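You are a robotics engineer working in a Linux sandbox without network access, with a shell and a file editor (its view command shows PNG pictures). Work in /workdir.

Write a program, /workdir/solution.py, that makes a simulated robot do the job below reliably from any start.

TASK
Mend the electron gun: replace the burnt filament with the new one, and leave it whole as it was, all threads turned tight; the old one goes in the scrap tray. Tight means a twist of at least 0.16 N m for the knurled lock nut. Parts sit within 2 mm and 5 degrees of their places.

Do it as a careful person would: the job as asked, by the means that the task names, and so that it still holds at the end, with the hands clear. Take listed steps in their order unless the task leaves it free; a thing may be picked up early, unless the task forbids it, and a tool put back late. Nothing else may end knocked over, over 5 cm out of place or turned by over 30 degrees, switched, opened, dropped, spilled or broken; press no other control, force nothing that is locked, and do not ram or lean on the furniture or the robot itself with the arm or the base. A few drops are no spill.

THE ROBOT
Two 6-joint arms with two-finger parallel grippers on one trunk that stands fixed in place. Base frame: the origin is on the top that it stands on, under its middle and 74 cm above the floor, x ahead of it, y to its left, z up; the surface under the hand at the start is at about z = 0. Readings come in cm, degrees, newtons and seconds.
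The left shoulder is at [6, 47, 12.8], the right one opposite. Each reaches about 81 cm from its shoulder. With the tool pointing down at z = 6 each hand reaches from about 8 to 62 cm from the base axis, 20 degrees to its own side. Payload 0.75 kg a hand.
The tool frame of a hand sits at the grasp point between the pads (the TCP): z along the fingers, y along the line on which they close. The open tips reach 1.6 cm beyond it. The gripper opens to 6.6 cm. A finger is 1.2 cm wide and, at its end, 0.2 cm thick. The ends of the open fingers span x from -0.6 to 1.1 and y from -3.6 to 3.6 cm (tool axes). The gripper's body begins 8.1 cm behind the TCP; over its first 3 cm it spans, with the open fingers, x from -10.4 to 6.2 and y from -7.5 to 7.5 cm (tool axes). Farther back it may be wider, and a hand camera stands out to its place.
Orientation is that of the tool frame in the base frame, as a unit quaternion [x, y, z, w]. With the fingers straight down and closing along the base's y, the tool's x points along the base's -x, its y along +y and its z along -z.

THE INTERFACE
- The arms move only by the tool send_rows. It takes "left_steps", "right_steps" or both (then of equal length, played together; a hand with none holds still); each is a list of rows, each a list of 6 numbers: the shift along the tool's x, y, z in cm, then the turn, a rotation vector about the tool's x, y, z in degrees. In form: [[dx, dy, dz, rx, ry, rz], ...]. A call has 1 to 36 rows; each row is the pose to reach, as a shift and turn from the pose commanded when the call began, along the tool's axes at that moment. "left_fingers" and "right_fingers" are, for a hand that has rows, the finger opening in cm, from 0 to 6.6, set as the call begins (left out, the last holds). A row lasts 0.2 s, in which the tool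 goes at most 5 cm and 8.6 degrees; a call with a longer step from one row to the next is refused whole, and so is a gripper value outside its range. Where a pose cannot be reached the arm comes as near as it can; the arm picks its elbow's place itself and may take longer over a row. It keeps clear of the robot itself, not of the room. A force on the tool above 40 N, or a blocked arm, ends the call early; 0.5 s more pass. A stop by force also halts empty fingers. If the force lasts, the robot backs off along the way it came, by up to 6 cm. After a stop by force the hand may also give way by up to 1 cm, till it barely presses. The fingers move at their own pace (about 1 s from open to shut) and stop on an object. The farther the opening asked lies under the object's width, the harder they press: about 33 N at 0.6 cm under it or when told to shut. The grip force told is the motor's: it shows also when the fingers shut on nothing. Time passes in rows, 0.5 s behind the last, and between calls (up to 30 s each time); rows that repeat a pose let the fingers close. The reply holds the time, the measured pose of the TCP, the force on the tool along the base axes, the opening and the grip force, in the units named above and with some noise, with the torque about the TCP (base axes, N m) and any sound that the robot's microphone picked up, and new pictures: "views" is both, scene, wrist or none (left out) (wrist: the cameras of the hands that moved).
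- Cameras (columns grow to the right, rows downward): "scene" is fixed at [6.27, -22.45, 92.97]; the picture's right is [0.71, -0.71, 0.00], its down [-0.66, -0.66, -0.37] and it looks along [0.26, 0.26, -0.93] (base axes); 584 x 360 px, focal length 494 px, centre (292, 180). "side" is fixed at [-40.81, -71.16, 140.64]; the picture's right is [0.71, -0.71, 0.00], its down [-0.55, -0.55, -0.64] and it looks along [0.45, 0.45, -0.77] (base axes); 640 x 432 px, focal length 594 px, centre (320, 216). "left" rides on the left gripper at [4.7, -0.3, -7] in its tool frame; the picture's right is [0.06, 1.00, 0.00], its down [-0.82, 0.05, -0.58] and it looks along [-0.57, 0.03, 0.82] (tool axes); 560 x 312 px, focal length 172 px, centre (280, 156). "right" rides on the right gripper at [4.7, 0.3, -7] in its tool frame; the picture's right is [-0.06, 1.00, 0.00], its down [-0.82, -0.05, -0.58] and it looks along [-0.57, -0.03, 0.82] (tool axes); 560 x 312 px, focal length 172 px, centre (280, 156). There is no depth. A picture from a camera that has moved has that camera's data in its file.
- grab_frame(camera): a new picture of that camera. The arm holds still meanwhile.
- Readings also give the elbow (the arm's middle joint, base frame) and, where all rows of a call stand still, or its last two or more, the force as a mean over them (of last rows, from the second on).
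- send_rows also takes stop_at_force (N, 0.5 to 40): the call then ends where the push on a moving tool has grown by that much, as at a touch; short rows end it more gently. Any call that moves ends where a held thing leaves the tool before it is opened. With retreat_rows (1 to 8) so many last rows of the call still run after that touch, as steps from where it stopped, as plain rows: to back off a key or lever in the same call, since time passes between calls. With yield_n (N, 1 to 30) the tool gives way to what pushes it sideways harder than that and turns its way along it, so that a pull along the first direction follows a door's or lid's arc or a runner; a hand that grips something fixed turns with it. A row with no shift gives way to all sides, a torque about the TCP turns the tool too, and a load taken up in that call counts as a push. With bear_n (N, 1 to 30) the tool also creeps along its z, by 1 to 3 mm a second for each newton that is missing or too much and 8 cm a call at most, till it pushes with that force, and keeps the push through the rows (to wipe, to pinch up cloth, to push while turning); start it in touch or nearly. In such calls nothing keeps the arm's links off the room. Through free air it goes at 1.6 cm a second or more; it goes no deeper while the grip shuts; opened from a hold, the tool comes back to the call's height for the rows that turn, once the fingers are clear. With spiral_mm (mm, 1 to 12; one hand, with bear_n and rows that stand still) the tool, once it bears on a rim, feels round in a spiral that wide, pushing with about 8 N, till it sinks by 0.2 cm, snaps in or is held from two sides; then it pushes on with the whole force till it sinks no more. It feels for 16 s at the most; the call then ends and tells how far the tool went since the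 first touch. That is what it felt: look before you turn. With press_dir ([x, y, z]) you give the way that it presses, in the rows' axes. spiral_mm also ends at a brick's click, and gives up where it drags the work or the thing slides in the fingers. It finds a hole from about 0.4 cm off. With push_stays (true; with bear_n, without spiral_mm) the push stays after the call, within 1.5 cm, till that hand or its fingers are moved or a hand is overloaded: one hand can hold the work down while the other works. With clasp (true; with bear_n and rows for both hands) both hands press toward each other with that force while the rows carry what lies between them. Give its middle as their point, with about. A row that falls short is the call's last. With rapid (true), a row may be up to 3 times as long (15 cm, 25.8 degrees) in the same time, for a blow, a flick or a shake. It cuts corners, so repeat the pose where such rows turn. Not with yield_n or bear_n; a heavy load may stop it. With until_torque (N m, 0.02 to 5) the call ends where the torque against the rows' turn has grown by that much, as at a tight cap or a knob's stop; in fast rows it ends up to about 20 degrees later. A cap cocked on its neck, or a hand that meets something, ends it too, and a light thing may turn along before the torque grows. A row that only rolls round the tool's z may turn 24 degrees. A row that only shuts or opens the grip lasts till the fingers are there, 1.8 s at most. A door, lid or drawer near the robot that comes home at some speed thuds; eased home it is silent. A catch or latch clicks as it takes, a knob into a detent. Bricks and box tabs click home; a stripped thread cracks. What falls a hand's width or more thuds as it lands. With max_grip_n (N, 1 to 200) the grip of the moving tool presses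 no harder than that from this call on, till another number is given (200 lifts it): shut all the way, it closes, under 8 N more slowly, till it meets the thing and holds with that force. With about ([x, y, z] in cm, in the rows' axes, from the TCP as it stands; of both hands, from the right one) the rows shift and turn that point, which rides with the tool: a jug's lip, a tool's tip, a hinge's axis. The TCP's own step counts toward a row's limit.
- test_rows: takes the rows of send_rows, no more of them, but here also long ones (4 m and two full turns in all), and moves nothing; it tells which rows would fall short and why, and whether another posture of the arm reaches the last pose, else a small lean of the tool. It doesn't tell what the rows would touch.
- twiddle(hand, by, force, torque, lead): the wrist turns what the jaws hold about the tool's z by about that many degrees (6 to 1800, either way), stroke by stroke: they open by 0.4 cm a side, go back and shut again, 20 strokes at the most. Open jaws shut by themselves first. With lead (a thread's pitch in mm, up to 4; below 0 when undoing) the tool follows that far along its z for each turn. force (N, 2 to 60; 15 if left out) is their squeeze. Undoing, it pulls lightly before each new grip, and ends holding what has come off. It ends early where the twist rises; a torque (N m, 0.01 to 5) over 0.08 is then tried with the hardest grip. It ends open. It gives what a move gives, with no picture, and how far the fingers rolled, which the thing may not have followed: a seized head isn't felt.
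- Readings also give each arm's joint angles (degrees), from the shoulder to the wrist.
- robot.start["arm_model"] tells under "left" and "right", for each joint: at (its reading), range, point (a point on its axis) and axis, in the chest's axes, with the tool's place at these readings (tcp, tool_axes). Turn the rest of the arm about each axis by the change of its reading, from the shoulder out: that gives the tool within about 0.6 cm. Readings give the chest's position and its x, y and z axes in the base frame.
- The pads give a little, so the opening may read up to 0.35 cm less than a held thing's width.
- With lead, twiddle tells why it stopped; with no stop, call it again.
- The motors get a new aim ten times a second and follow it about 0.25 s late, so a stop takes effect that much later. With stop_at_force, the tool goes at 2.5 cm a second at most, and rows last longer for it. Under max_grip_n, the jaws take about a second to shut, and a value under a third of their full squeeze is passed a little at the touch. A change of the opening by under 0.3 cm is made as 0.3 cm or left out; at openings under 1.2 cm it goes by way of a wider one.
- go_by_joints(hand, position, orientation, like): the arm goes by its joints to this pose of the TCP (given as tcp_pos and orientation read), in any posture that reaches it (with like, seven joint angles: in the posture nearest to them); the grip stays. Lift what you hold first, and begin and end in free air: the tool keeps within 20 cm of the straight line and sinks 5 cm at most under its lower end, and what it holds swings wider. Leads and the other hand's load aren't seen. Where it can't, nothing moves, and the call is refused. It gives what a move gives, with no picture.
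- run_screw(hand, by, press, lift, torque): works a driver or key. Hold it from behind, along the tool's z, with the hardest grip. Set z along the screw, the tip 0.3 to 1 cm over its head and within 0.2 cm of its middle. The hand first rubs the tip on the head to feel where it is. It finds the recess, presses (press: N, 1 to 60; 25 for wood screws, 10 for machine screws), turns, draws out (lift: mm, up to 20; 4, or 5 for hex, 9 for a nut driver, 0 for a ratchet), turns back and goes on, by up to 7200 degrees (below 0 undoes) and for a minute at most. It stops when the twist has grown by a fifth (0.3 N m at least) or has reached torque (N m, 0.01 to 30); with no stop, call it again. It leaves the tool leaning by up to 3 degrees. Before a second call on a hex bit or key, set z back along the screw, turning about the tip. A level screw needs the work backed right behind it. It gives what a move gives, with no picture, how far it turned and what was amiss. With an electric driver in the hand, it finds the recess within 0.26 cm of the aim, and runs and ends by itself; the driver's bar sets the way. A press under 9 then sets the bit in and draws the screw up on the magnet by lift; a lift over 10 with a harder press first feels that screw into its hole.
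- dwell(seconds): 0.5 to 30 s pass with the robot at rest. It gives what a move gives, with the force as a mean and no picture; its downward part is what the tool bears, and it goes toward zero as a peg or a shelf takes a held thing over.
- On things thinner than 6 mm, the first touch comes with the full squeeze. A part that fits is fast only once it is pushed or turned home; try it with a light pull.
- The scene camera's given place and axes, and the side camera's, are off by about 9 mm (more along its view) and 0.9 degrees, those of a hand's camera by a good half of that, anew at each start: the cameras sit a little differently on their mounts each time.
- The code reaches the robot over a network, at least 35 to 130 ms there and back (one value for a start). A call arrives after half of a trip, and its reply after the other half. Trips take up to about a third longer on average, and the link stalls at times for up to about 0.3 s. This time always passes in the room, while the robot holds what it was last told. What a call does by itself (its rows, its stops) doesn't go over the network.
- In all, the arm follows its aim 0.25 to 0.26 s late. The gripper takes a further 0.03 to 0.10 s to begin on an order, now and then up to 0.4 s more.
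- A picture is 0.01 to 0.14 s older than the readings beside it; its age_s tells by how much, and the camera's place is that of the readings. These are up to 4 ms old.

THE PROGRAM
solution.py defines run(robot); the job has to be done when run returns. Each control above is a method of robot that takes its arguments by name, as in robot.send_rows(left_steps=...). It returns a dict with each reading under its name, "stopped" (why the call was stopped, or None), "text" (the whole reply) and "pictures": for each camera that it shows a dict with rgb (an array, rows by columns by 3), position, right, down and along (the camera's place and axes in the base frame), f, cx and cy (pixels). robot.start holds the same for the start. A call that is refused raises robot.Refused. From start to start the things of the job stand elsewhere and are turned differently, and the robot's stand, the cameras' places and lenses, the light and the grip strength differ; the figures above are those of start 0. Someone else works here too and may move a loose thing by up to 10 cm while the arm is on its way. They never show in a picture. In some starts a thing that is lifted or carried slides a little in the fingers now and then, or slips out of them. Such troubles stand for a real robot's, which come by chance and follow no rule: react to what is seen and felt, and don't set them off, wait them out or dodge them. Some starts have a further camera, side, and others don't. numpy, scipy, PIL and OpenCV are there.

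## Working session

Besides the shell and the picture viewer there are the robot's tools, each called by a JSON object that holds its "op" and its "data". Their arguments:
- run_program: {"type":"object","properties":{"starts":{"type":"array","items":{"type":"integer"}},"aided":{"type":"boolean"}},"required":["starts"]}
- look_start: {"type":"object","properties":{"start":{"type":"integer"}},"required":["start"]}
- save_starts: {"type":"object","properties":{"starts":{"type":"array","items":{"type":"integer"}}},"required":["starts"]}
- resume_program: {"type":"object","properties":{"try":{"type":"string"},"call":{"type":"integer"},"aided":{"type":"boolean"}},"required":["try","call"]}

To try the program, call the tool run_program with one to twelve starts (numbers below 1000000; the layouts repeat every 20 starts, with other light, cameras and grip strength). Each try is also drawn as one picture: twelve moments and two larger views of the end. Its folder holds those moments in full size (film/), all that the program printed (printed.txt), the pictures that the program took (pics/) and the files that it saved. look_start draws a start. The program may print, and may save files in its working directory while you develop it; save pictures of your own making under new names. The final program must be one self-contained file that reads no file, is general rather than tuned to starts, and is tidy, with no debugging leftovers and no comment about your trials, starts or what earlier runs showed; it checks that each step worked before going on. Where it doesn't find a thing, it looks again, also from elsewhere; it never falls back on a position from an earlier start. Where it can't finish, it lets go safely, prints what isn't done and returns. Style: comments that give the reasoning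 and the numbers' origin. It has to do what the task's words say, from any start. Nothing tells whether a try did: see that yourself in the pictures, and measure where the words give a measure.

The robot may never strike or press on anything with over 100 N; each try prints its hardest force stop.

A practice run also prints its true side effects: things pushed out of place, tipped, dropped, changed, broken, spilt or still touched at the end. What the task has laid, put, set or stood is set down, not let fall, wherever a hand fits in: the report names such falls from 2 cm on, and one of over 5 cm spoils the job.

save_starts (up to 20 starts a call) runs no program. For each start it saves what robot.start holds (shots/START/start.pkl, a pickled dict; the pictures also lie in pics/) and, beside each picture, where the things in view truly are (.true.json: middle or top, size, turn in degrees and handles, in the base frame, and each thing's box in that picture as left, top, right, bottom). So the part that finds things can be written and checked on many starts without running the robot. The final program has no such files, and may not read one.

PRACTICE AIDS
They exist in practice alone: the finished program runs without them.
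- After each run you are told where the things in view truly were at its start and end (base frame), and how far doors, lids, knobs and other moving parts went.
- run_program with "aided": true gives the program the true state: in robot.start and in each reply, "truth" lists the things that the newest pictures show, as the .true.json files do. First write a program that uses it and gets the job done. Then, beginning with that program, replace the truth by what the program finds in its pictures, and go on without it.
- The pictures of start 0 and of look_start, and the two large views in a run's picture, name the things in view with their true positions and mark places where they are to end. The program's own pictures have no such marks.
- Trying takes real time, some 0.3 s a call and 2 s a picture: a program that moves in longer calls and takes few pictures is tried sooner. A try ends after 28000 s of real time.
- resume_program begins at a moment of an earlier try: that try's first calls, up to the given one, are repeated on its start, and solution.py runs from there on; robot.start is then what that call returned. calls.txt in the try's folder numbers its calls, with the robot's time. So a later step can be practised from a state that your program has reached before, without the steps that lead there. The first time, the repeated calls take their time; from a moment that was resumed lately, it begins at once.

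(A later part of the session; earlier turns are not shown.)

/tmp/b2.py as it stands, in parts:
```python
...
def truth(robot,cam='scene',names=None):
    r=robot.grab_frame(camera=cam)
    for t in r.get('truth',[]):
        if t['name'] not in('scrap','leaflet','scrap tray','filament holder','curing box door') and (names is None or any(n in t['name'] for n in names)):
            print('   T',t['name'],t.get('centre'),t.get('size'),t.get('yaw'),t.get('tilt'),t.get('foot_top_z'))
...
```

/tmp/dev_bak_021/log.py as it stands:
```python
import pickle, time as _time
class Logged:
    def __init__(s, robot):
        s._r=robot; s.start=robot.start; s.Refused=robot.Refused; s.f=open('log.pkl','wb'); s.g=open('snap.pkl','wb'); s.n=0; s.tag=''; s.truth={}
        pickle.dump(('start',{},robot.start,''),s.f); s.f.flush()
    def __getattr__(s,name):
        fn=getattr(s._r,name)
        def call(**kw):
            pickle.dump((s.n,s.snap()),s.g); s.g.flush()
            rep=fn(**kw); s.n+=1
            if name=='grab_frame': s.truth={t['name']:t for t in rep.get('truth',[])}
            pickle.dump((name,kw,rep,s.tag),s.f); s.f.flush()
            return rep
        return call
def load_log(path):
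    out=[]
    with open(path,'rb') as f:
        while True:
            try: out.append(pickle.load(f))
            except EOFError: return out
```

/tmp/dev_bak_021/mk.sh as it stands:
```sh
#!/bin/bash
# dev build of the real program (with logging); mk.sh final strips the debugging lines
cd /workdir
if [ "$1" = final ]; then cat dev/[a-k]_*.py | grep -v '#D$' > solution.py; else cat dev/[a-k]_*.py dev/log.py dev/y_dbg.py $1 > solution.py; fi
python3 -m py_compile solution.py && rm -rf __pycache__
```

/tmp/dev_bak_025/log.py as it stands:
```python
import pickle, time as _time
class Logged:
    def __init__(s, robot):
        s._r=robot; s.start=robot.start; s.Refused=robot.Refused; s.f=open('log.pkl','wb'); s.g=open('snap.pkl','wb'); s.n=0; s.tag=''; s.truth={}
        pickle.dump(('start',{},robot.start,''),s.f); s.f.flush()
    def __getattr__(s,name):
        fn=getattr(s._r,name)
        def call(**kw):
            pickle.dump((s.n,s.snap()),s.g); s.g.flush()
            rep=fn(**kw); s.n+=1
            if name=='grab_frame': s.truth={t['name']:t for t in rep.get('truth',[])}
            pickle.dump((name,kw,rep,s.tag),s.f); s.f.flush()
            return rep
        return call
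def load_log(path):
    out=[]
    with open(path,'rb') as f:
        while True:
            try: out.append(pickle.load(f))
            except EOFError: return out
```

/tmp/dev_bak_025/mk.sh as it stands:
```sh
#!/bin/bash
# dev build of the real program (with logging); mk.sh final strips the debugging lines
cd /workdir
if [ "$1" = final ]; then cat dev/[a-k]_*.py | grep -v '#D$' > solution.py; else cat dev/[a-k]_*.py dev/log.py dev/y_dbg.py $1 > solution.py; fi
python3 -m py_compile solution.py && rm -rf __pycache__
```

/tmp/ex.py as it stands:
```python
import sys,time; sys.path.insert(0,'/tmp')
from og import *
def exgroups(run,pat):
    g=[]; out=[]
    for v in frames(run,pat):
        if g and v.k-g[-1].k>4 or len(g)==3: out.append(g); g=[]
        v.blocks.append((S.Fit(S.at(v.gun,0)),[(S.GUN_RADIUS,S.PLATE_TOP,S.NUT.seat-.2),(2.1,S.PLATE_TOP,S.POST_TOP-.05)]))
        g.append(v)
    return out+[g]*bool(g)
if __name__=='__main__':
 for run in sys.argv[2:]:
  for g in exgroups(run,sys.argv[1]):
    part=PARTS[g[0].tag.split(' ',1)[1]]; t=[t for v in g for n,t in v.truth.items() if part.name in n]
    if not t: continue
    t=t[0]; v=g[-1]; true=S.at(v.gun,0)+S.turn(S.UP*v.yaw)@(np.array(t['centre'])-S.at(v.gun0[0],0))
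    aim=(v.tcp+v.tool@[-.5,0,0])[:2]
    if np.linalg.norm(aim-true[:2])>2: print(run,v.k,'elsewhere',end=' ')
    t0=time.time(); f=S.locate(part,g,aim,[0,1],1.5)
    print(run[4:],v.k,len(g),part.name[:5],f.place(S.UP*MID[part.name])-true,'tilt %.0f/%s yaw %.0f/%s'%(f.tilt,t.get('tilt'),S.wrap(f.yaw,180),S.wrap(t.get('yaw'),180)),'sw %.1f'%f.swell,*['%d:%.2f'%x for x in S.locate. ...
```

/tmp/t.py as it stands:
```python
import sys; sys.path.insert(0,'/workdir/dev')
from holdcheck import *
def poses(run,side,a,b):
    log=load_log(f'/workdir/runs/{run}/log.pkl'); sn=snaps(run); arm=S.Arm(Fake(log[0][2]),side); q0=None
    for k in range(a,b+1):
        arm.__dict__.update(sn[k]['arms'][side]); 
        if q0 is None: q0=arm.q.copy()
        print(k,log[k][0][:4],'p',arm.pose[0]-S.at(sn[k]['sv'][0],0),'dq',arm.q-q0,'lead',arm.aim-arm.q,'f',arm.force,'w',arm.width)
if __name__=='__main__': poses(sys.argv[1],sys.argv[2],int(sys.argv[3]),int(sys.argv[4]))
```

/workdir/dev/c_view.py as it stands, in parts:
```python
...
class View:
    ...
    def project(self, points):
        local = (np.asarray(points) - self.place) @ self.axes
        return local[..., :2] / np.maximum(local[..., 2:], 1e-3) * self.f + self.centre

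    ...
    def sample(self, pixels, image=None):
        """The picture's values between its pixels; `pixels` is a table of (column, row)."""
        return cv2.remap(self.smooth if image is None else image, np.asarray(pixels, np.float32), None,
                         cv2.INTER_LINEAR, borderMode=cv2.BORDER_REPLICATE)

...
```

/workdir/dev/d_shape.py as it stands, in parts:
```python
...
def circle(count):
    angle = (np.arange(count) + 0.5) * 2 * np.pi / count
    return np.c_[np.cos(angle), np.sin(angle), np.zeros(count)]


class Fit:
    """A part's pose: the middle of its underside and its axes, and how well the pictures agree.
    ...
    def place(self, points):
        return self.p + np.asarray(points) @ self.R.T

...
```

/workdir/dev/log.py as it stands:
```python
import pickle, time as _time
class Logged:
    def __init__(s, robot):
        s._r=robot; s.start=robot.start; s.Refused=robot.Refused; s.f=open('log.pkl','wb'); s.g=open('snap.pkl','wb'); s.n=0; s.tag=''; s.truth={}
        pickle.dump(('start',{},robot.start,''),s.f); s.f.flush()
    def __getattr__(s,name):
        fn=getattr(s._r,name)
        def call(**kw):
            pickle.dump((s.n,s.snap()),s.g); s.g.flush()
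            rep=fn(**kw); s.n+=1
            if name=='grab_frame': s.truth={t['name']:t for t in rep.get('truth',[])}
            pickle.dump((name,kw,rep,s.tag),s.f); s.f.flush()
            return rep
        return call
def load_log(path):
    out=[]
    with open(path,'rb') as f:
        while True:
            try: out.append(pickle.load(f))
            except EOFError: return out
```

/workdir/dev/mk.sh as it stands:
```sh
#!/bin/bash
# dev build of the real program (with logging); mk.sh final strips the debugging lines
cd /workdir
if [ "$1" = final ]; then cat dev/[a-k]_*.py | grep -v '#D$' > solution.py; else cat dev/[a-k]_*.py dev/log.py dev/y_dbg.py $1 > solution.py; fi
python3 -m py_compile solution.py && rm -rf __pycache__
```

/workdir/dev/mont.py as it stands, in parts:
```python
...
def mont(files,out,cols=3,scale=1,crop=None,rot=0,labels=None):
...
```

View /tmp/m.png

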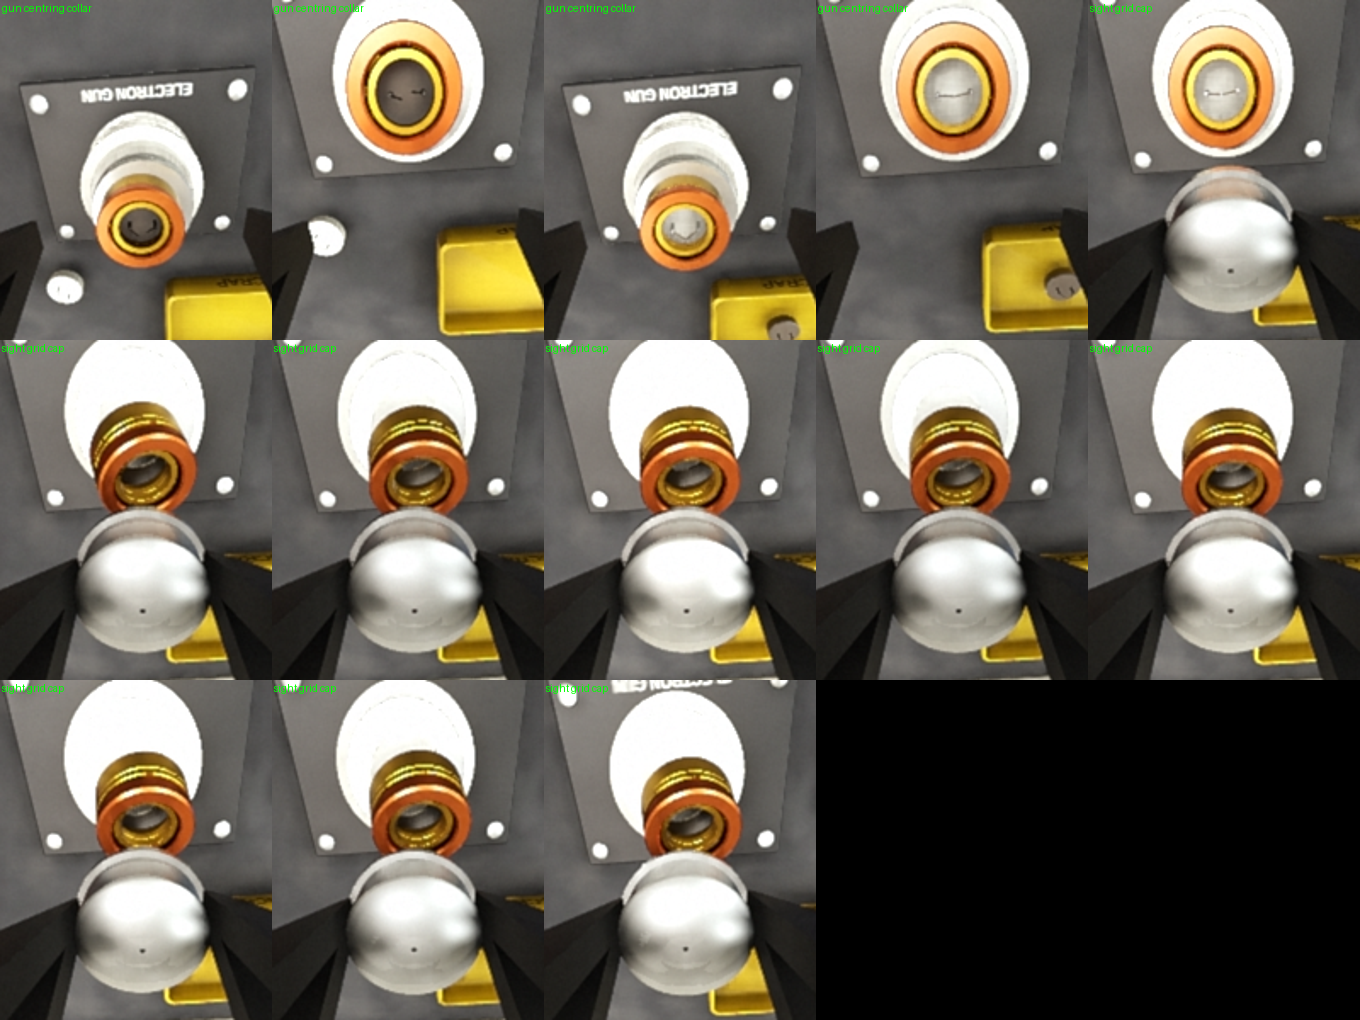

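```bash
cd /workdir; echo "--13"; sed -n '/== take off the grid/,/== put the burnt/p' runs/026_start13/notes.txt | grep -v -E "^[0-9]+:        " | cut -c1-130 | head -12; grep -n -E "HITCH|==" runs/026_start13/notes.txt | cut -c1-80 | sed -n 5,14p; grep -E "examined centring" runs/026_start13/notes.txt | cut -c1-100; echo "--9"; grep -E "lowered|HITCH|gripped new|examined new|hold" runs/026_start9/notes.txt | sed -n '/examined new/,$p' | cut -c1-125 | awk 'NR<8 || /HITCH|examined|gripped/ || /lowered/' | head -64
```

```text
--13
187: == take off the grid cap
193: on gun? grid cap [0.05 -0.02 0.00] 0.00 0.10 0.75 True [(0, np.float64(0.75)), (0, np.float64(0.75)), (0, np.float64(0.75)), 
195: pre grid cap [-0.01 -0.01 -0.00] 0.10 0.70 yaw 0
201: gripped grid cap miss [0.09 0.06 0.08] w 3.94 in hand [0.07 0.14 2.37] [-0.03 0.08 -0.15] 0.22 0.71
204: hold [0.06 0.13 2.37] [0.01 0.01 -0.15] 0.17 0.86
204: park [13.31 -13.12] 0.99 0.00
217: set grid cap True [0.32 0.14 -0.01] 0.86/0.13/2.5 0.69/0.11/1.8 0.52/0.09/0.7 0.41/0.13/-0.1 0.11/-0.01/0.2 0.05/0.07/2.0 0.0
220: == take off the centring collar
226: on gun? centring collar [-0.04 -0.03 0.11] 0.00 -0.11 0.81 True [(0, np.float64(0.81)), (0, np.float64(0.8)), (0, np.float64(
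229: pre centring collar [0.00 0.02 0.00] -0.11 0.79 yaw 0
235: gripped centring collar miss [-0.05 0.16 -0.03] w 3.32 in hand [-0.10 0.14 1.76] [-0.26 -0.89 -0.18] 0.25 0.80
239: hold [-0.10 0.14 1.78] [-0.27 -0.92 -0.18] 0.17 0.90
39:220: == take off the centring collar
46:256: == put the burnt filament in the scrap tray
54:296: == fit the new filament
64:350: == fit the centring collar
66:376: HITCH the centring collar was not found
69:411: HITCH the centring collar was not found
72:446: HITCH the centring collar was not found
83:515: == fit the grid cap
93:569: == fit the lock nut
126:712: == fit the dust cap
358: examined centring collar [20.86 -20.46] [20.87 -20.46 -0.14] 0.00 -0.12 0.83 False [(0, np.floa
401: examined centring collar [20.91 -20.39] [20.88 -20.45 -0.08] 0.00 -0.07 0.80 False [(0, np.floa
436: examined centring collar [20.94 -20.43] [20.85 -20.46 -0.05] 0.00 -0.09 0.85 False [(0, np.floa
471: examined centring collar [20.87 -20.42] [20.85 -20.45 -0.04] 0.00 0.00 0.84 True [(0, np.float6
--9
316: examined new filament [11.03 13.68] [10.87 13.38 0.60] 33.47 -0.55 0.97 True [(33, np.float64(0.97)), (33, np.float64(0.
324: gripped new filament miss [0.06 0.03 -0.04] w 2.44 in hand [0.22 0.03 1.62] [-25.67 25.44 -87.03] 0.40 0.88
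329: hold [0.21 0.05 1.62] [-25.51 25.38 -87.30] 0.26 0.90
349: lowered new filament off [0.00 0.00] miss [0.11 -0.01] 8 True [0.20 0.02 0.71] yaw 0
352: hold [0.21 0.04 1.62] [-25.19 25.42 -88.14] 0.20 0.85
367: lowered new filament off [-0.03 0.00] miss [-0.01 0.02] 2 True [0.04 -0.06 0.36] yaw -0
370: hold [0.20 0.04 1.63] [-24.96 25.41 -88.64] 0.12 0.88
388: lowered new filament off [-0.03 -0.03] miss [0.04 0.00] 4 True [0.07 -0.01 0.34] yaw -1
409: lowered new filament off [-0.05 0.03] miss [-0.03 -0.02] 3 True [0.08 -0.08 0.33] yaw -0
428: lowered new filament off [0.03 0.10] miss [0.02 -0.01] 1 True [0.03 -0.12 0.31] yaw 0
454: lowered new filament off [0.00 -0.10] miss [-0.05 0.10] 8 True [0.04 0.09 0.32] yaw 1
474: lowered new filament off [0.03 -0.12] miss [-0.00 0.01] 1 True [0.02 0.08 0.31] yaw 0
498: lowered new filament off [-0.05 0.12] miss [0.07 -0.02] 8 True [0.10 -0.08 0.61] yaw 1
517: lowered new filament off [-0.10 -0.10] miss [0.00 -0.01] 2 True [0.17 0.05 0.31] yaw 0
542: HITCH the new filament does not go into its place
550: examined new filament [17.16 12.80] [17.99 12.97 0.66] 33.47 91.94 0.93 True [(33, np.float64(0.93)), (33, np.float64(0.
558: gripped new filament miss [-0.01 -0.09 0.06] w 2.44 in hand [-0.09 0.06 1.74] [-26.99 -24.57 81.57] 0.15 0.75
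577: lowered new filament off [0.00 0.00] miss [-0.03 0.01] 4 True [-0.03 0.00 0.80] yaw 176
595: lowered new filament off [0.03 0.00] miss [0.00 -0.01] 4 True [0.04 -0.02 0.85] yaw 170
613: lowered new filament off [0.00 -0.03] miss [-0.03 0.00] 3 True [0.07 -0.12 0.76] yaw 170
631: lowered new filament off [0.05 0.08] miss [-0.01 0.01] 5 True [0.09 -0.05 1.06] yaw 170
652: lowered new filament off [0.08 -0.08] miss [0.00 0.02] 2 True [0.05 -0.15 0.33] yaw 170
676: lowered new filament off [-0.10 0.03] miss [0.01 0.00] 6 True [0.19 -0.23 0.33] yaw 170
695: lowered new filament off [-0.03 -0.12] miss [0.03 0.01] 2 True [0.09 -0.07 0.31] yaw 170
710: lowered new filament off [0.10 0.08] miss [0.00 0.01] 1 True [0.03 -0.16 0.94] yaw 170
725: lowered new filament off [-0.08 0.12] miss [0.02 0.03] 4 True [0.06 -0.06 1.04] yaw 170
748: HITCH the new filament does not go into its place
756: examined new filament [17.43 12.18] [17.10 11.64 0.67] 33.47 -74.53 0.93 True [(33, np.float64(0.93)), (33, np.float64(0
764: gripped new filament miss [-0.02 -0.06 -0.01] w 2.48 in hand [-0.30 0.04 1.63] [-25.90 -27.66 89.57] 0.18 0.79
783: lowered new filament off [0.00 0.00] miss [-0.01 -0.00] 3 True [0.02 0.02 0.70] yaw 2
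800: lowered new filament off [0.03 0.00] miss [0.02 -0.02] 2 True [-0.03 -0.05 0.68] yaw 2
818: lowered new filament off [-0.05 0.03] miss [0.03 -0.02] 2 True [0.05 -0.04 0.66] yaw 2
833: lowered new filament off [0.00 0.08] miss [0.01 0.02] 2 True [0.00 -0.08 0.67] yaw 1
854: lowered new filament off [-0.05 -0.08] miss [0.02 -0.03] 1 True [0.08 -0.02 0.11] yaw 4
915: lowered centring collar off [0.00 0.00] miss [0.03 0.03] 8 True [0.05 0.05 0.04] yaw 0
969: lowered grid cap off [0.00 0.00] miss [-0.00 0.01] 4 True [0.08 0.12 0.01] yaw 0
1028: lowered lock nut off [0.00 0.00] miss [0.01 0.08] 8 True [0.01 -0.02 -0.02] yaw 0
1127: lowered dust cap off [0.00 0.00] miss [-0.16 0.10] 8 True [-0.19 0.22 0.26] yaw 0
1150: lowered dust cap off [0.00 0.00] miss [-0.01 0.00] 4 True [-0.01 0.10 0.26] yaw 0
1172: lowered dust cap off [0.03 -0.03] miss [-0.03 -0.01] 3 True [-0.10 0.07 0.27] yaw 0
1198: lowered dust cap off [0.05 0.05] miss [-0.01 -0.04] 6 True [-0.04 0.07 0.27] yaw 0
1219: lowered dust cap off [0.03 0.08] miss [-0.00 0.01] 2 True [-0.15 0.09 0.26] yaw 0
1240: lowered dust cap off [-0.05 -0.08] miss [0.01 0.03] 2 True [0.03 0.16 0.26] yaw 0
1268: lowered dust cap off [0.10 -0.08] miss [0.04 -0.02] 8 True [-0.11 0.13 0.27] yaw 0
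1291: lowered dust cap off [-0.10 -0.08] miss [-0.01 -0.00] 4 True [-0.09 0.02 0.29] yaw 0
1314: lowered dust cap off [0.10 0.08] miss [-0.01 -0.02] 3 True [-0.09 0.01 0.26] yaw 0
1332: HITCH the dust cap does not go into its place
1374: lowered dust cap off [0.00 0.00] miss [-0.02 -0.01] 6 True [0.04 0.05 0.12] yaw 0
```

```bash
cd /workdir; python3 - <<'E'
import sys; sys.path.insert(0,'/workdir/dev')
from log import *
import numpy as np
L=load_log('/workdir/runs/026_start0/log.pkl')
for k in list(range(578,609)):
    n,kw,r,t=L[k]
    if n=='send_rows': print(k,len(kw['right_steps']),np.round(kw['right_steps'][-1],1),r['right_tcp_pos'],r['right_orientation'][:2],[l[68:160] for l in r['text'].split('\n') if 'reach' in l])
    else: print(k,t,[(x['centre'],x.get('tilt')) for x in r['truth'] if x['name']=='grid cap'])
E
grep -E "^5(69|77|87|9[0-9])" runs/026_start0/notes.txt | cut -c1-250; python3 /tmp/t.py 026_start0 right 566 570 | cut -c1-160
```

```text
578 10 [ -0.1   0.5 -10.8  -0.6  -0.1  -0.4] [13.24, -13.3, 16.94] [0.0, 1.0] []
579 20 [ -9.  -24.7  -8.8   0.3  -1.5  -0.1] [22.0, -38.09, 25.22] [-0.004, 1.0] []
580 scene [([6.6, -16.0, 1.2], 180)]
581 22 [14.4 17.8 18.5  0.8  1.7  0.5] [8.24, -20.08, 7.29] [0.003, 1.0] []
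582 7 [-0.2 -0.6  1.1  0.9  0.3  0.1] [8.31, -20.09, 6.54] [0.002, 1.0] []
583 examine grid cap [([6.6, -16.0, 1.2], 180)]
584 9 [ 0.2  8.4 -0.3 -0.7 -0.  -0.2] [8.25, -12.13, 6.57] [0.002, 1.0] []
585 examine grid cap [([6.6, -16.0, 1.2], 180)]
586 8 [ 3.6 -4.3 -0.3 -0.6  0.1  0. ] [4.76, -16.05, 6.71] [0.003, 1.0] []
587 examine grid cap [([6.6, -16.0, 1.2], 180)]
588 8 [-0.1  0.5 -6.5 -0.6 -0.3 -0.5] [4.8, -16.13, 12.83] [-0.002, 1.0] []
589 12 [-12.1   8.8  -6.4   1.    0.2  -0.1] [16.66, -7.39, 19.79] [-0.004, 1.0] []
590 vantage [([6.6, -16.0, 1.2], 180)]
591 19 [-10.8  -7.6  -0.8  -0.2  -1.1 -59.9] [27.69, -14.46, 19.99] [-0.504, 0.864] []
592 vantage [([6.6, -16.0, 1.2], 180)]
593 14 [23.1 -6.7 -5.4  0.7 -0.3 60.5] [22.15, -38.09, 25.17] [-0.002, 1.0] []
569: HITCH the part left the right hand
577: examined grid cap [13.35 -13.29] [15.16 -13.42 0.98] 0.00 0.00 0.03 False [(0, np.float64(0.03)), (0, np.float64(0.02)), (0, np.float64(0.0)), (0, np.float64(0.0)), (11, np.float64(0.04))]
587: examined grid cap [5.12 -16.19] [6.19 -16.25 0.37] 0.00 0.00 0.31 True [(0, np.float64(0.26)), (0, np.float64(0.23)), (0, np.float64(0.23)), (0, np.float64(0.22)), (8, np.float64(0.36))]
566 send p [-5.85 -5.99 14.07] dq [0. 0. 0. 0. 0. 0.] lead [ 0.51 -0.33 -0.66 -0.01  0.54  0.81] f [ 4.   9.4 -0.1] w 3.84
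567 grab p [-5.85 -5.99 14.07] dq [0. 0. 0. 0. 0. 0.] lead [ 0.51 -0.33 -0.66 -0.01  0.54  0.81] f [ 4.   9.4 -0.1] w 3.84
568 send p [ -8.86 -12.94  13.05] dq [ -1.83 -11.78  17.96   6.83  -4.07  -4.4 ] lead [-0.04  0.19 -0.82  0.61  0.76  0.57] f [2.7 9.1 0.2] w 3.84
569 send p [ -8.93 -12.89   6.69] dq [ -1.85  -6.49  24.55   7.72 -15.57  -5.8 ] lead [0. 0. 0. 0. 0. 0.] f [ 0.8  0.8 -1.2] w 0.0
570 send p [ -8.93 -12.89   6.69] dq [ -1.85  -6.49  24.55   7.72 -15.57  -5.8 ] lead [0. 0. 0. 0. 0. 0.] f [ 0.33  0.53 -0.1 ] w 4.01Traceback (most recent call last):
  File "<stdin>", line 7, in <module>
KeyError: 'right_steps'
```

```bash
cd /workdir; cat > /tmp/g.py <<'E'
import sys; sys.path.insert(0,'/tmp')
from ex import *
from mont import *
ims=[];lab=[]
for run,pat,ks in (('026_start13','examine centring',(358,401)),('026_start0','examine grid',(587,))):
  for g in exgroups(run,pat):
    if g[-1].k in ks:
      for v in g:
        t=[t for n,t in v.truth.items() if ('collar' if 'cent' in pat else 'grid') in n][0]
        c=v.project(np.array(t['centre'])).round().astype(int); im=np.clip(v.rgb,0,255).astype('u1')
        im=np.pad(im,((60,60),(60,60),(0,0)))[c[1]:c[1]+120,c[0]:c[0]+120]; ims.append(im); lab.append(str(v.k))
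        if 'cent' in pat:
            f=S.Fit([20.87,-20.45,-.08]); ring=f.place(S.circle(24)*.85*1.68+S.UP*1.68); print(v.k,np.median(v.sample(v.project(ring)[None])[0],0))
mont(ims,'/tmp/m.png',5,2,labels=lab)
E
python3 /tmp/g.py
```

```text
354 [240.96 230.2  160.01]
356 [236.1  252.18 242.45]
358 [230.41 247.47 198.06]
397 [230.5  250.38 186.34]
399 [236.45 252.58 246.49]
401 [229.   250.06 209.91]
```

View /tmp/m.png

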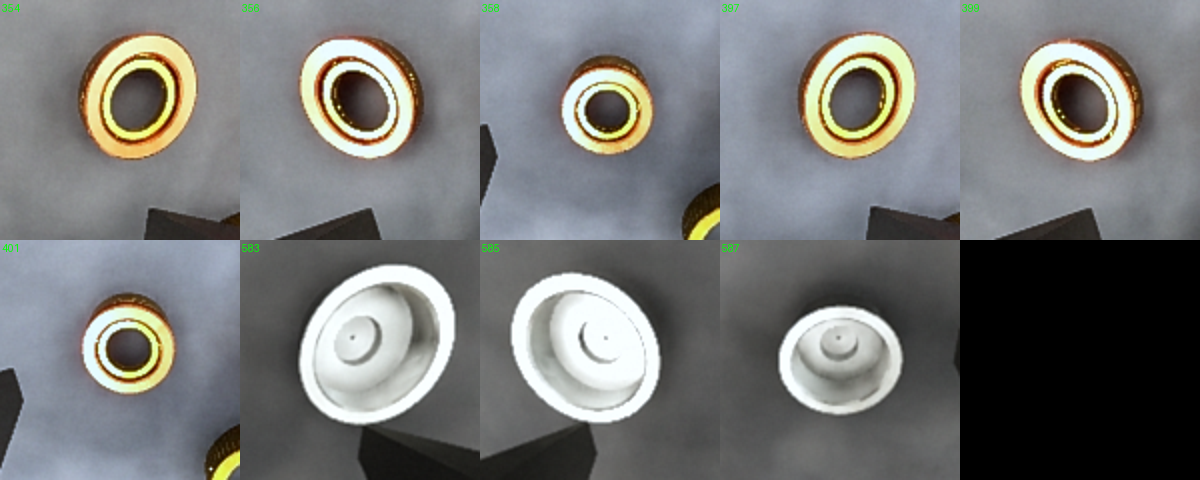

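```bash
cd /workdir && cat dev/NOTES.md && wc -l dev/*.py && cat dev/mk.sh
```

```text
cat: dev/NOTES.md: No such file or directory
```

```bash
cd /workdir && cat dev/a_head.py dev/b_arm.py
```

```text
import itertools

import cv2
import numpy as np
from scipy import ndimage
from scipy.optimize import least_squares
from scipy.spatial.transform import Rotation

UP = np.array([0.0, 0.0, 1.0])
DOWN = np.diag([-1.0, 1.0, -1.0])   # tool axes with the fingers down, closing along y
TIP = 1.6                           # the fingertips reach this far beyond the TCP
OPEN = 6.6                          # the widest opening


class Trouble(Exception):
    """A step did not work."""


class Dropped(Trouble):
    """The held part left the fingers."""


def turn(rotvec):
    """Rotation matrix of a rotation vector in degrees."""
    return cv2.Rodrigues(np.radians(np.asarray(rotvec, float)))[0]


def angles(matrix):
    """Rotation vector, in degrees, of a rotation matrix."""
    return Rotation.from_matrix(matrix).as_rotvec(degrees=True)


def upright(yaw):
    """Tool axes with the fingers down and the hand camera looking towards `yaw`."""
    return turn(UP * yaw) @ DOWN


def heading(R):
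    """The yaw of tool axes, as `upright` takes it."""
    return np.degrees(np.arctan2(-R[0, 1], R[1, 1]))


def unit(v):
    return v / np.linalg.norm(v, axis=-1, keepdims=True)


def wrap(angle, period=360.0):
    return (angle + period / 2) % period - period / 2


def at(xy, z):
    return np.array([xy[0], xy[1], z], float)


# ------------------------------------------------------------------ the arms

class Arm:
    """One arm, steered in joint space so that friction and offsets can be made up for."""

    JOINTS = [0, 1, 3, 4, 5, 6]     # the third of the seven readings is a dummy
    # A joint trails its aim by this many degrees while it slides (friction over stiffness).
    SLACK = np.array([0.23, 0.58, 0.42, 0.15, 0.12, 0.25])
    # The joints' travel in an approach: well over their slack, and nearly straight down.
    STROKE = np.array([0.8, 1.2, 1.4, 0.8, -2.6, 1.2])

    def __init__(self, robot, side):
        self.robot, self.side = robot, side
        self.sign = 1 if side == "right" else -1
        model = robot.start["arm_model"][side]
        chest = at((0, 0), robot.start["chest position"][2])
        self.zero = np.array(model["at"])[self.JOINTS]
        self.limits = np.array(model["range"])[self.JOINTS]
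        self.axes = unit(np.array(model["axis"])[self.JOINTS])
        self.points = np.array(model["point"])[self.JOINTS] + chest
        self.home = np.array(model["tcp"]) + chest, Rotation.from_matrix(np.array(model["tool_axes"]).T).as_matrix()
        self.leftward = -np.sign(self.axes[5] @ self.home[1][:, 2])     # the last joint's sense, from above
        self.gripped = 0.0                      # the opening at which the fingers took what they hold
        self.offset = np.zeros(6)               # true joint angle minus its reading
        self.base = np.zeros(3)                 # how far the shoulder is from where it is told
        self.take(robot.start)
        self.aim = self.q.copy()                # the commanded pose, as joint angles
        self.bias = np.zeros(6)                 # aim minus angle at which a joint feels no pull
        self.trim = np.zeros(6)                 # what the last approaches fell short by
        picture = robot.start["pictures"][side]
        p, R = self.home
        self.mount = R.T @ (picture["position"] - p), R.T @ camera_axes(picture)
        self.mount_error = np.zeros(6)          # the camera's shift and turn, in tool axes

    def fk(self, q, jacobian=False):
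        R, t, lines = np.eye(3), self.base, []
        for axis, point, angle in zip(self.axes, self.points, q - self.zero):
            lines.append((R @ axis, R @ point + t))
            step = turn(axis * angle)
            t = t + R @ (point - step @ point)
            R = R @ step
        p = R @ self.home[0] + t
        if not jacobian:
            return p, R @ self.home[1]
        axes, points = np.array(lines).transpose(1, 0, 2)
        return p, R @ self.home[1], np.vstack([np.radians(np.cross(axes, p - points)).T, axes.T])

    def ik(self, p, R, q):
        """Joint angles near q that give the pose, or None."""
        q = np.array(q, float)
        for _ in range(40):
            here, axes, J = self.fk(q, True)
            miss = np.r_[p - here, angles(R @ axes.T)]
            if np.abs(miss).max() < 1e-3:
                return q
            step = np.linalg.solve(J.T @ J + 1e-6 * np.eye(6), J.T @ miss)
            q += step / max(1.0, np.abs(step).max() / 15)
        return None

    def take(self, reply):
        """Keep a reply's readings. The TCP is told more finely than the joints, so it sets q."""
        self.reply = reply
        q = np.array(reply[self.side + "_joint angles"])[self.JOINTS]
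        p, R, J = self.fk(q, True)
        self.q = q + np.linalg.solve(J[:3].T @ J[:3] + 0.1 * np.eye(6),
                                     J[:3].T @ (self.base + reply[self.side + "_tcp_pos"] - p))
        self.force = np.array(reply.get(self.side + "_mean force", reply[self.side + "_force"]))
        self.torque = np.array(reply[self.side + "_ft_torque"])
        self.width = reply[self.side + "_width"]

    @property
    def pose(self):
        """Where the tool truly is."""
        return self.fk(self.q + self.offset)

    @property
    def wound(self):
        """How far the wrist is turned to the left, as seen from above."""
        return self.leftward * self.q[5]

    def solve(self, p, R, seed=None):
        """Joint readings at which the tool truly has this pose, or None if out of reach."""
        q = self.ik(p, R, (self.q if seed is None else seed) + self.offset)
        if q is None:
            return None
        q = q - self.offset
        q[5] = wrap(q[5])
        # Below 22 degrees the elbow is nearly stretched and the rows start to fall short.
        if q[2] < 22 or (q < self.limits[:, 0] + 3).any() or (q > self.limits[:, 1] - 3).any():
            return None
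        return q

    def send(self, aims, fingers=None, **options):
        """Play commanded joint angles as rows. False if a stop that the options ask for ended them."""
        for first in range(0, len(aims), 36):
            p0, R0 = self.fk(self.aim)
            batch = aims[first:first + 36]
            rows = [np.r_[R0.T @ (p - p0), angles(R0.T @ R)].tolist() for p, R in map(self.fk, batch)]
            call = {self.side + "_steps": rows, **options}
            if fingers is not None and first == 0:
                call[self.side + "_fingers"], self.gripped = float(min(fingers, OPEN)), 0.0
            try:
                self.take(self.robot.send_rows(**call))
            except self.robot.Refused as refusal:
                raise Trouble(f"a move of the {self.side} arm was refused: {refusal}") from None
            self.aim = np.array(batch[-1])
            why = self.reply["stopped"] or ("out of reach" if "out of reach" in self.reply["text"] else "")
            if why:
                # After a stop the robot takes the measured pose as the commanded one.
                self.aim, self.bias, self.trim = self.q.copy(), np.zeros(6), np.zeros(6)
            if "left the tool" in why or self.width < self.gripped - 0.6:
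                self.gripped = 0.0
                raise Dropped(f"the part left the {self.side} hand")
            if why and not options:
                raise Trouble(f"the {self.side} arm was stopped: {why}")
            if why:
                return False
        return True

    def track(self, path, fingers=None):
        """Lead the joints along a path: each aim runs ahead by the slack of the way it moves."""
        start, lead, aims = self.q, self.aim - self.q, []
        way = np.zeros(6)
        for k, q in enumerate(path):
            ahead = path[min(k + 2, len(path) - 1)] - (path[k - 1] if k else start)
            way = np.where(np.abs(ahead) > 0.05, np.sign(ahead), way)
            new = self.bias + way * self.SLACK
            if k == 0 and np.abs(new - lead).max() > 0.5:
                aims.append(start + lead + 0.8 * (new - lead))      # take up the slack first
            aims.append(q + new)
        self.send(aims + aims[-1:], fingers)
        slid = np.abs(path[-1] - path[max(0, len(path) - 5)]) > 0.4
        self.bias += slid * 0.5 * np.clip(path[-1] - self.q, -0.5, 0.5)

    def line(self, p, R, step=2.5):
        """Joint path of a straight move that eases out, which makes its end repeatable."""
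        goal, (p0, R0) = self.solve(p, R), self.pose
        if goal is None:
            raise Trouble(f"the {self.side} arm cannot reach {np.round(p, 1)}")
        # The roll is counted on the last joint, so that it goes the way that has room.
        roll = goal[5] - self.q[5]
        unrolled = self.fk(np.r_[goal[:5], self.q[5]] + self.offset)[1]
        swing = angles(unrolled @ R0.T)
        length = max(np.linalg.norm(p - p0) / step, (np.linalg.norm(swing) + abs(roll)) / 7)
        speeds = [0.5] + [1.0] * int(np.ceil(length - 2)) + [0.75, 0.5, 0.25, 0.08]
        path, q = [], self.q
        for share in np.cumsum(speeds) / np.sum(speeds):
            q = self.ik(p0 + share * (p - p0), turn(swing * share) @ R0, q + self.offset)
            if q is None or q[2] < 16:
                raise Trouble(f"the {self.side} arm cannot go straight to {np.round(p, 1)}")
            q = q - self.offset
            path.append(q + [0, 0, 0, 0, 0, share * roll])
        return path

    def move(self, p, R=None, step=2.5, fingers=None):
        self.track(self.line(np.asarray(p, float), self.pose[1] if R is None else R, step), fingers)

    def sinking(self):
        """The turn of the shoulder alone that sinks the tool by 1 cm (and tips it by about a degree)."""
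        return -np.eye(6)[1] / self.fk(self.q, True)[2][2, 1]

    def approach(self, p, R, above=0.0, within=0.04, tries=8):
        """Come to rest where the shoulder alone can sink the tool by `above` cm onto a pose.

        Small steps make the joints stick and slip by a millimetre, but the same eased stroke,
        in which every joint slides, ends alike to 0.3 mm. It starts about 2 cm higher, and is
        repeated with the miss taken off until that is small enough.
        """
        goal = self.solve(p, R)
        if goal is None:
            raise Trouble(f"the {self.side} arm cannot reach {np.round(p, 1)}")
        start = goal - above * self.sinking()
        slack = self.SLACK * np.sign(self.STROKE)
        for attempt in range(tries):
            back = self.line(*self.fk(start - self.STROKE + self.offset))
            aims = [q + self.bias - slack * min(1, (k + 1) / 2) for k, q in enumerate(back)]
            aims += [start - self.STROKE * s ** 2 + self.bias + slack + self.trim
                     for s in np.r_[np.linspace(1, 0, 10), 0]]
            self.send(aims)
            self.trim += (0.8 if attempt == 0 else 0.5) * np.clip(start - self.q, -0.7, 0.7)
            miss = self.landing(p[2]) - p
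            if np.linalg.norm(miss) < within and abs(self.q[1] - start[1]) < 0.3:
                break
        self.tries = attempt + 1  #D
        return miss

    def landing(self, z):
        """Where the shoulder alone would bring the TCP at the height z."""
        return self.fk(self.q + self.offset + self.sinking() * (self.pose[0][2] - z))[0]

    def roll(self, by, step, **options):
        """Turn the last joint alone, to the left as seen from above."""
        shares = np.linspace(0, 1, int(np.ceil(abs(by) / step)) + 1)[1:]
        return self.send([self.aim + np.eye(6)[5] * self.leftward * by * s for s in shares], **options)

    def shift(self, by, step=0.25):
        """Go on by a short way with the lead of the joints kept as it is."""
        p, R = self.fk(self.aim + self.offset)
        count = int(np.ceil(np.linalg.norm(by) / step)) + 1
        shares = 1 - np.linspace(1, 0, count + 1)[1:] ** 1.5
        self.send([self.ik(p + s * np.asarray(by), R, self.aim + self.offset) - self.offset for s in shares])

    def lower(self, z, step=0.15):
        """Sink till the TCP is at z or something bears it. True if it is borne.

        Only the shoulder moves; friction holds the other joints, so the tool doesn't jitter
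        sideways. In free air it sticks and slips. It is borne once it lags 3 mm (6 N) more than
        it did before any slip.
        """
        start, down, sent, lag, free = self.pose[0][2], self.sinking(), 0.0, 0.0, []
        aim = np.where(down != 0, self.aim, self.q + self.bias)
        self.send([aim] * 2)
        self.log = []  #D
        while self.pose[0][2] > z + 0.03:
            height, sent = self.pose[0][2], sent + step
            self.send([aim + down * (sent - step * share) for share in (0.4, 0, 0)])
            if height - self.pose[0][2] > 0.1:
                free.append(lag)
            lag = sent - (start - self.pose[0][2])
            self.log.append((self.pose[0][2], lag, self.force[2]))  #D
            if lag > 0.3 + min(max(free) if len(free) > 1 else 0.25, 0.35):
                return True
        return False

    def tug(self):
        """Pull upward, lightly and then, if it gives, a little farther. True if the held thing comes along."""
        (p, R), start, aim = self.pose, self.q, self.aim
        way = self.ik(p + UP, R, start + self.offset) - self.offset - start
        lead = self.bias + np.sign(way) * self.SLACK * (np.abs(way) > 0.2)
        for low, high, least in ((0, 0.25, 0.05), (0.4, 0.7, 0.3)):
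            self.send([start + lead + way * by for by in (low, (low + high) / 2, high, high)])
            self.log = self.pose[0][2] - p[2]  #D
            if self.pose[0][2] - p[2] < least:
                self.send([aim] * 2)
                return False
        return True

    def relax(self):
        """Take the lead off all joints, so that the hand neither pushes nor pulls."""
        self.send([self.q + self.bias] * 2)

    def fingers(self, opening):
        self.send([self.aim] * 2, fingers=opening)

    def shut(self, width):
        """Shut the fingers. True if they hold something of this width; the pads give by up to 0.35 cm."""
        self.fingers(0)
        self.gripped = self.width if -0.4 < self.width - width < 0.25 else 0.0
        return self.gripped > 0

    def look(self):
        return HandView(self.robot.grab_frame(camera=self.side)["pictures"][self.side], self)
```

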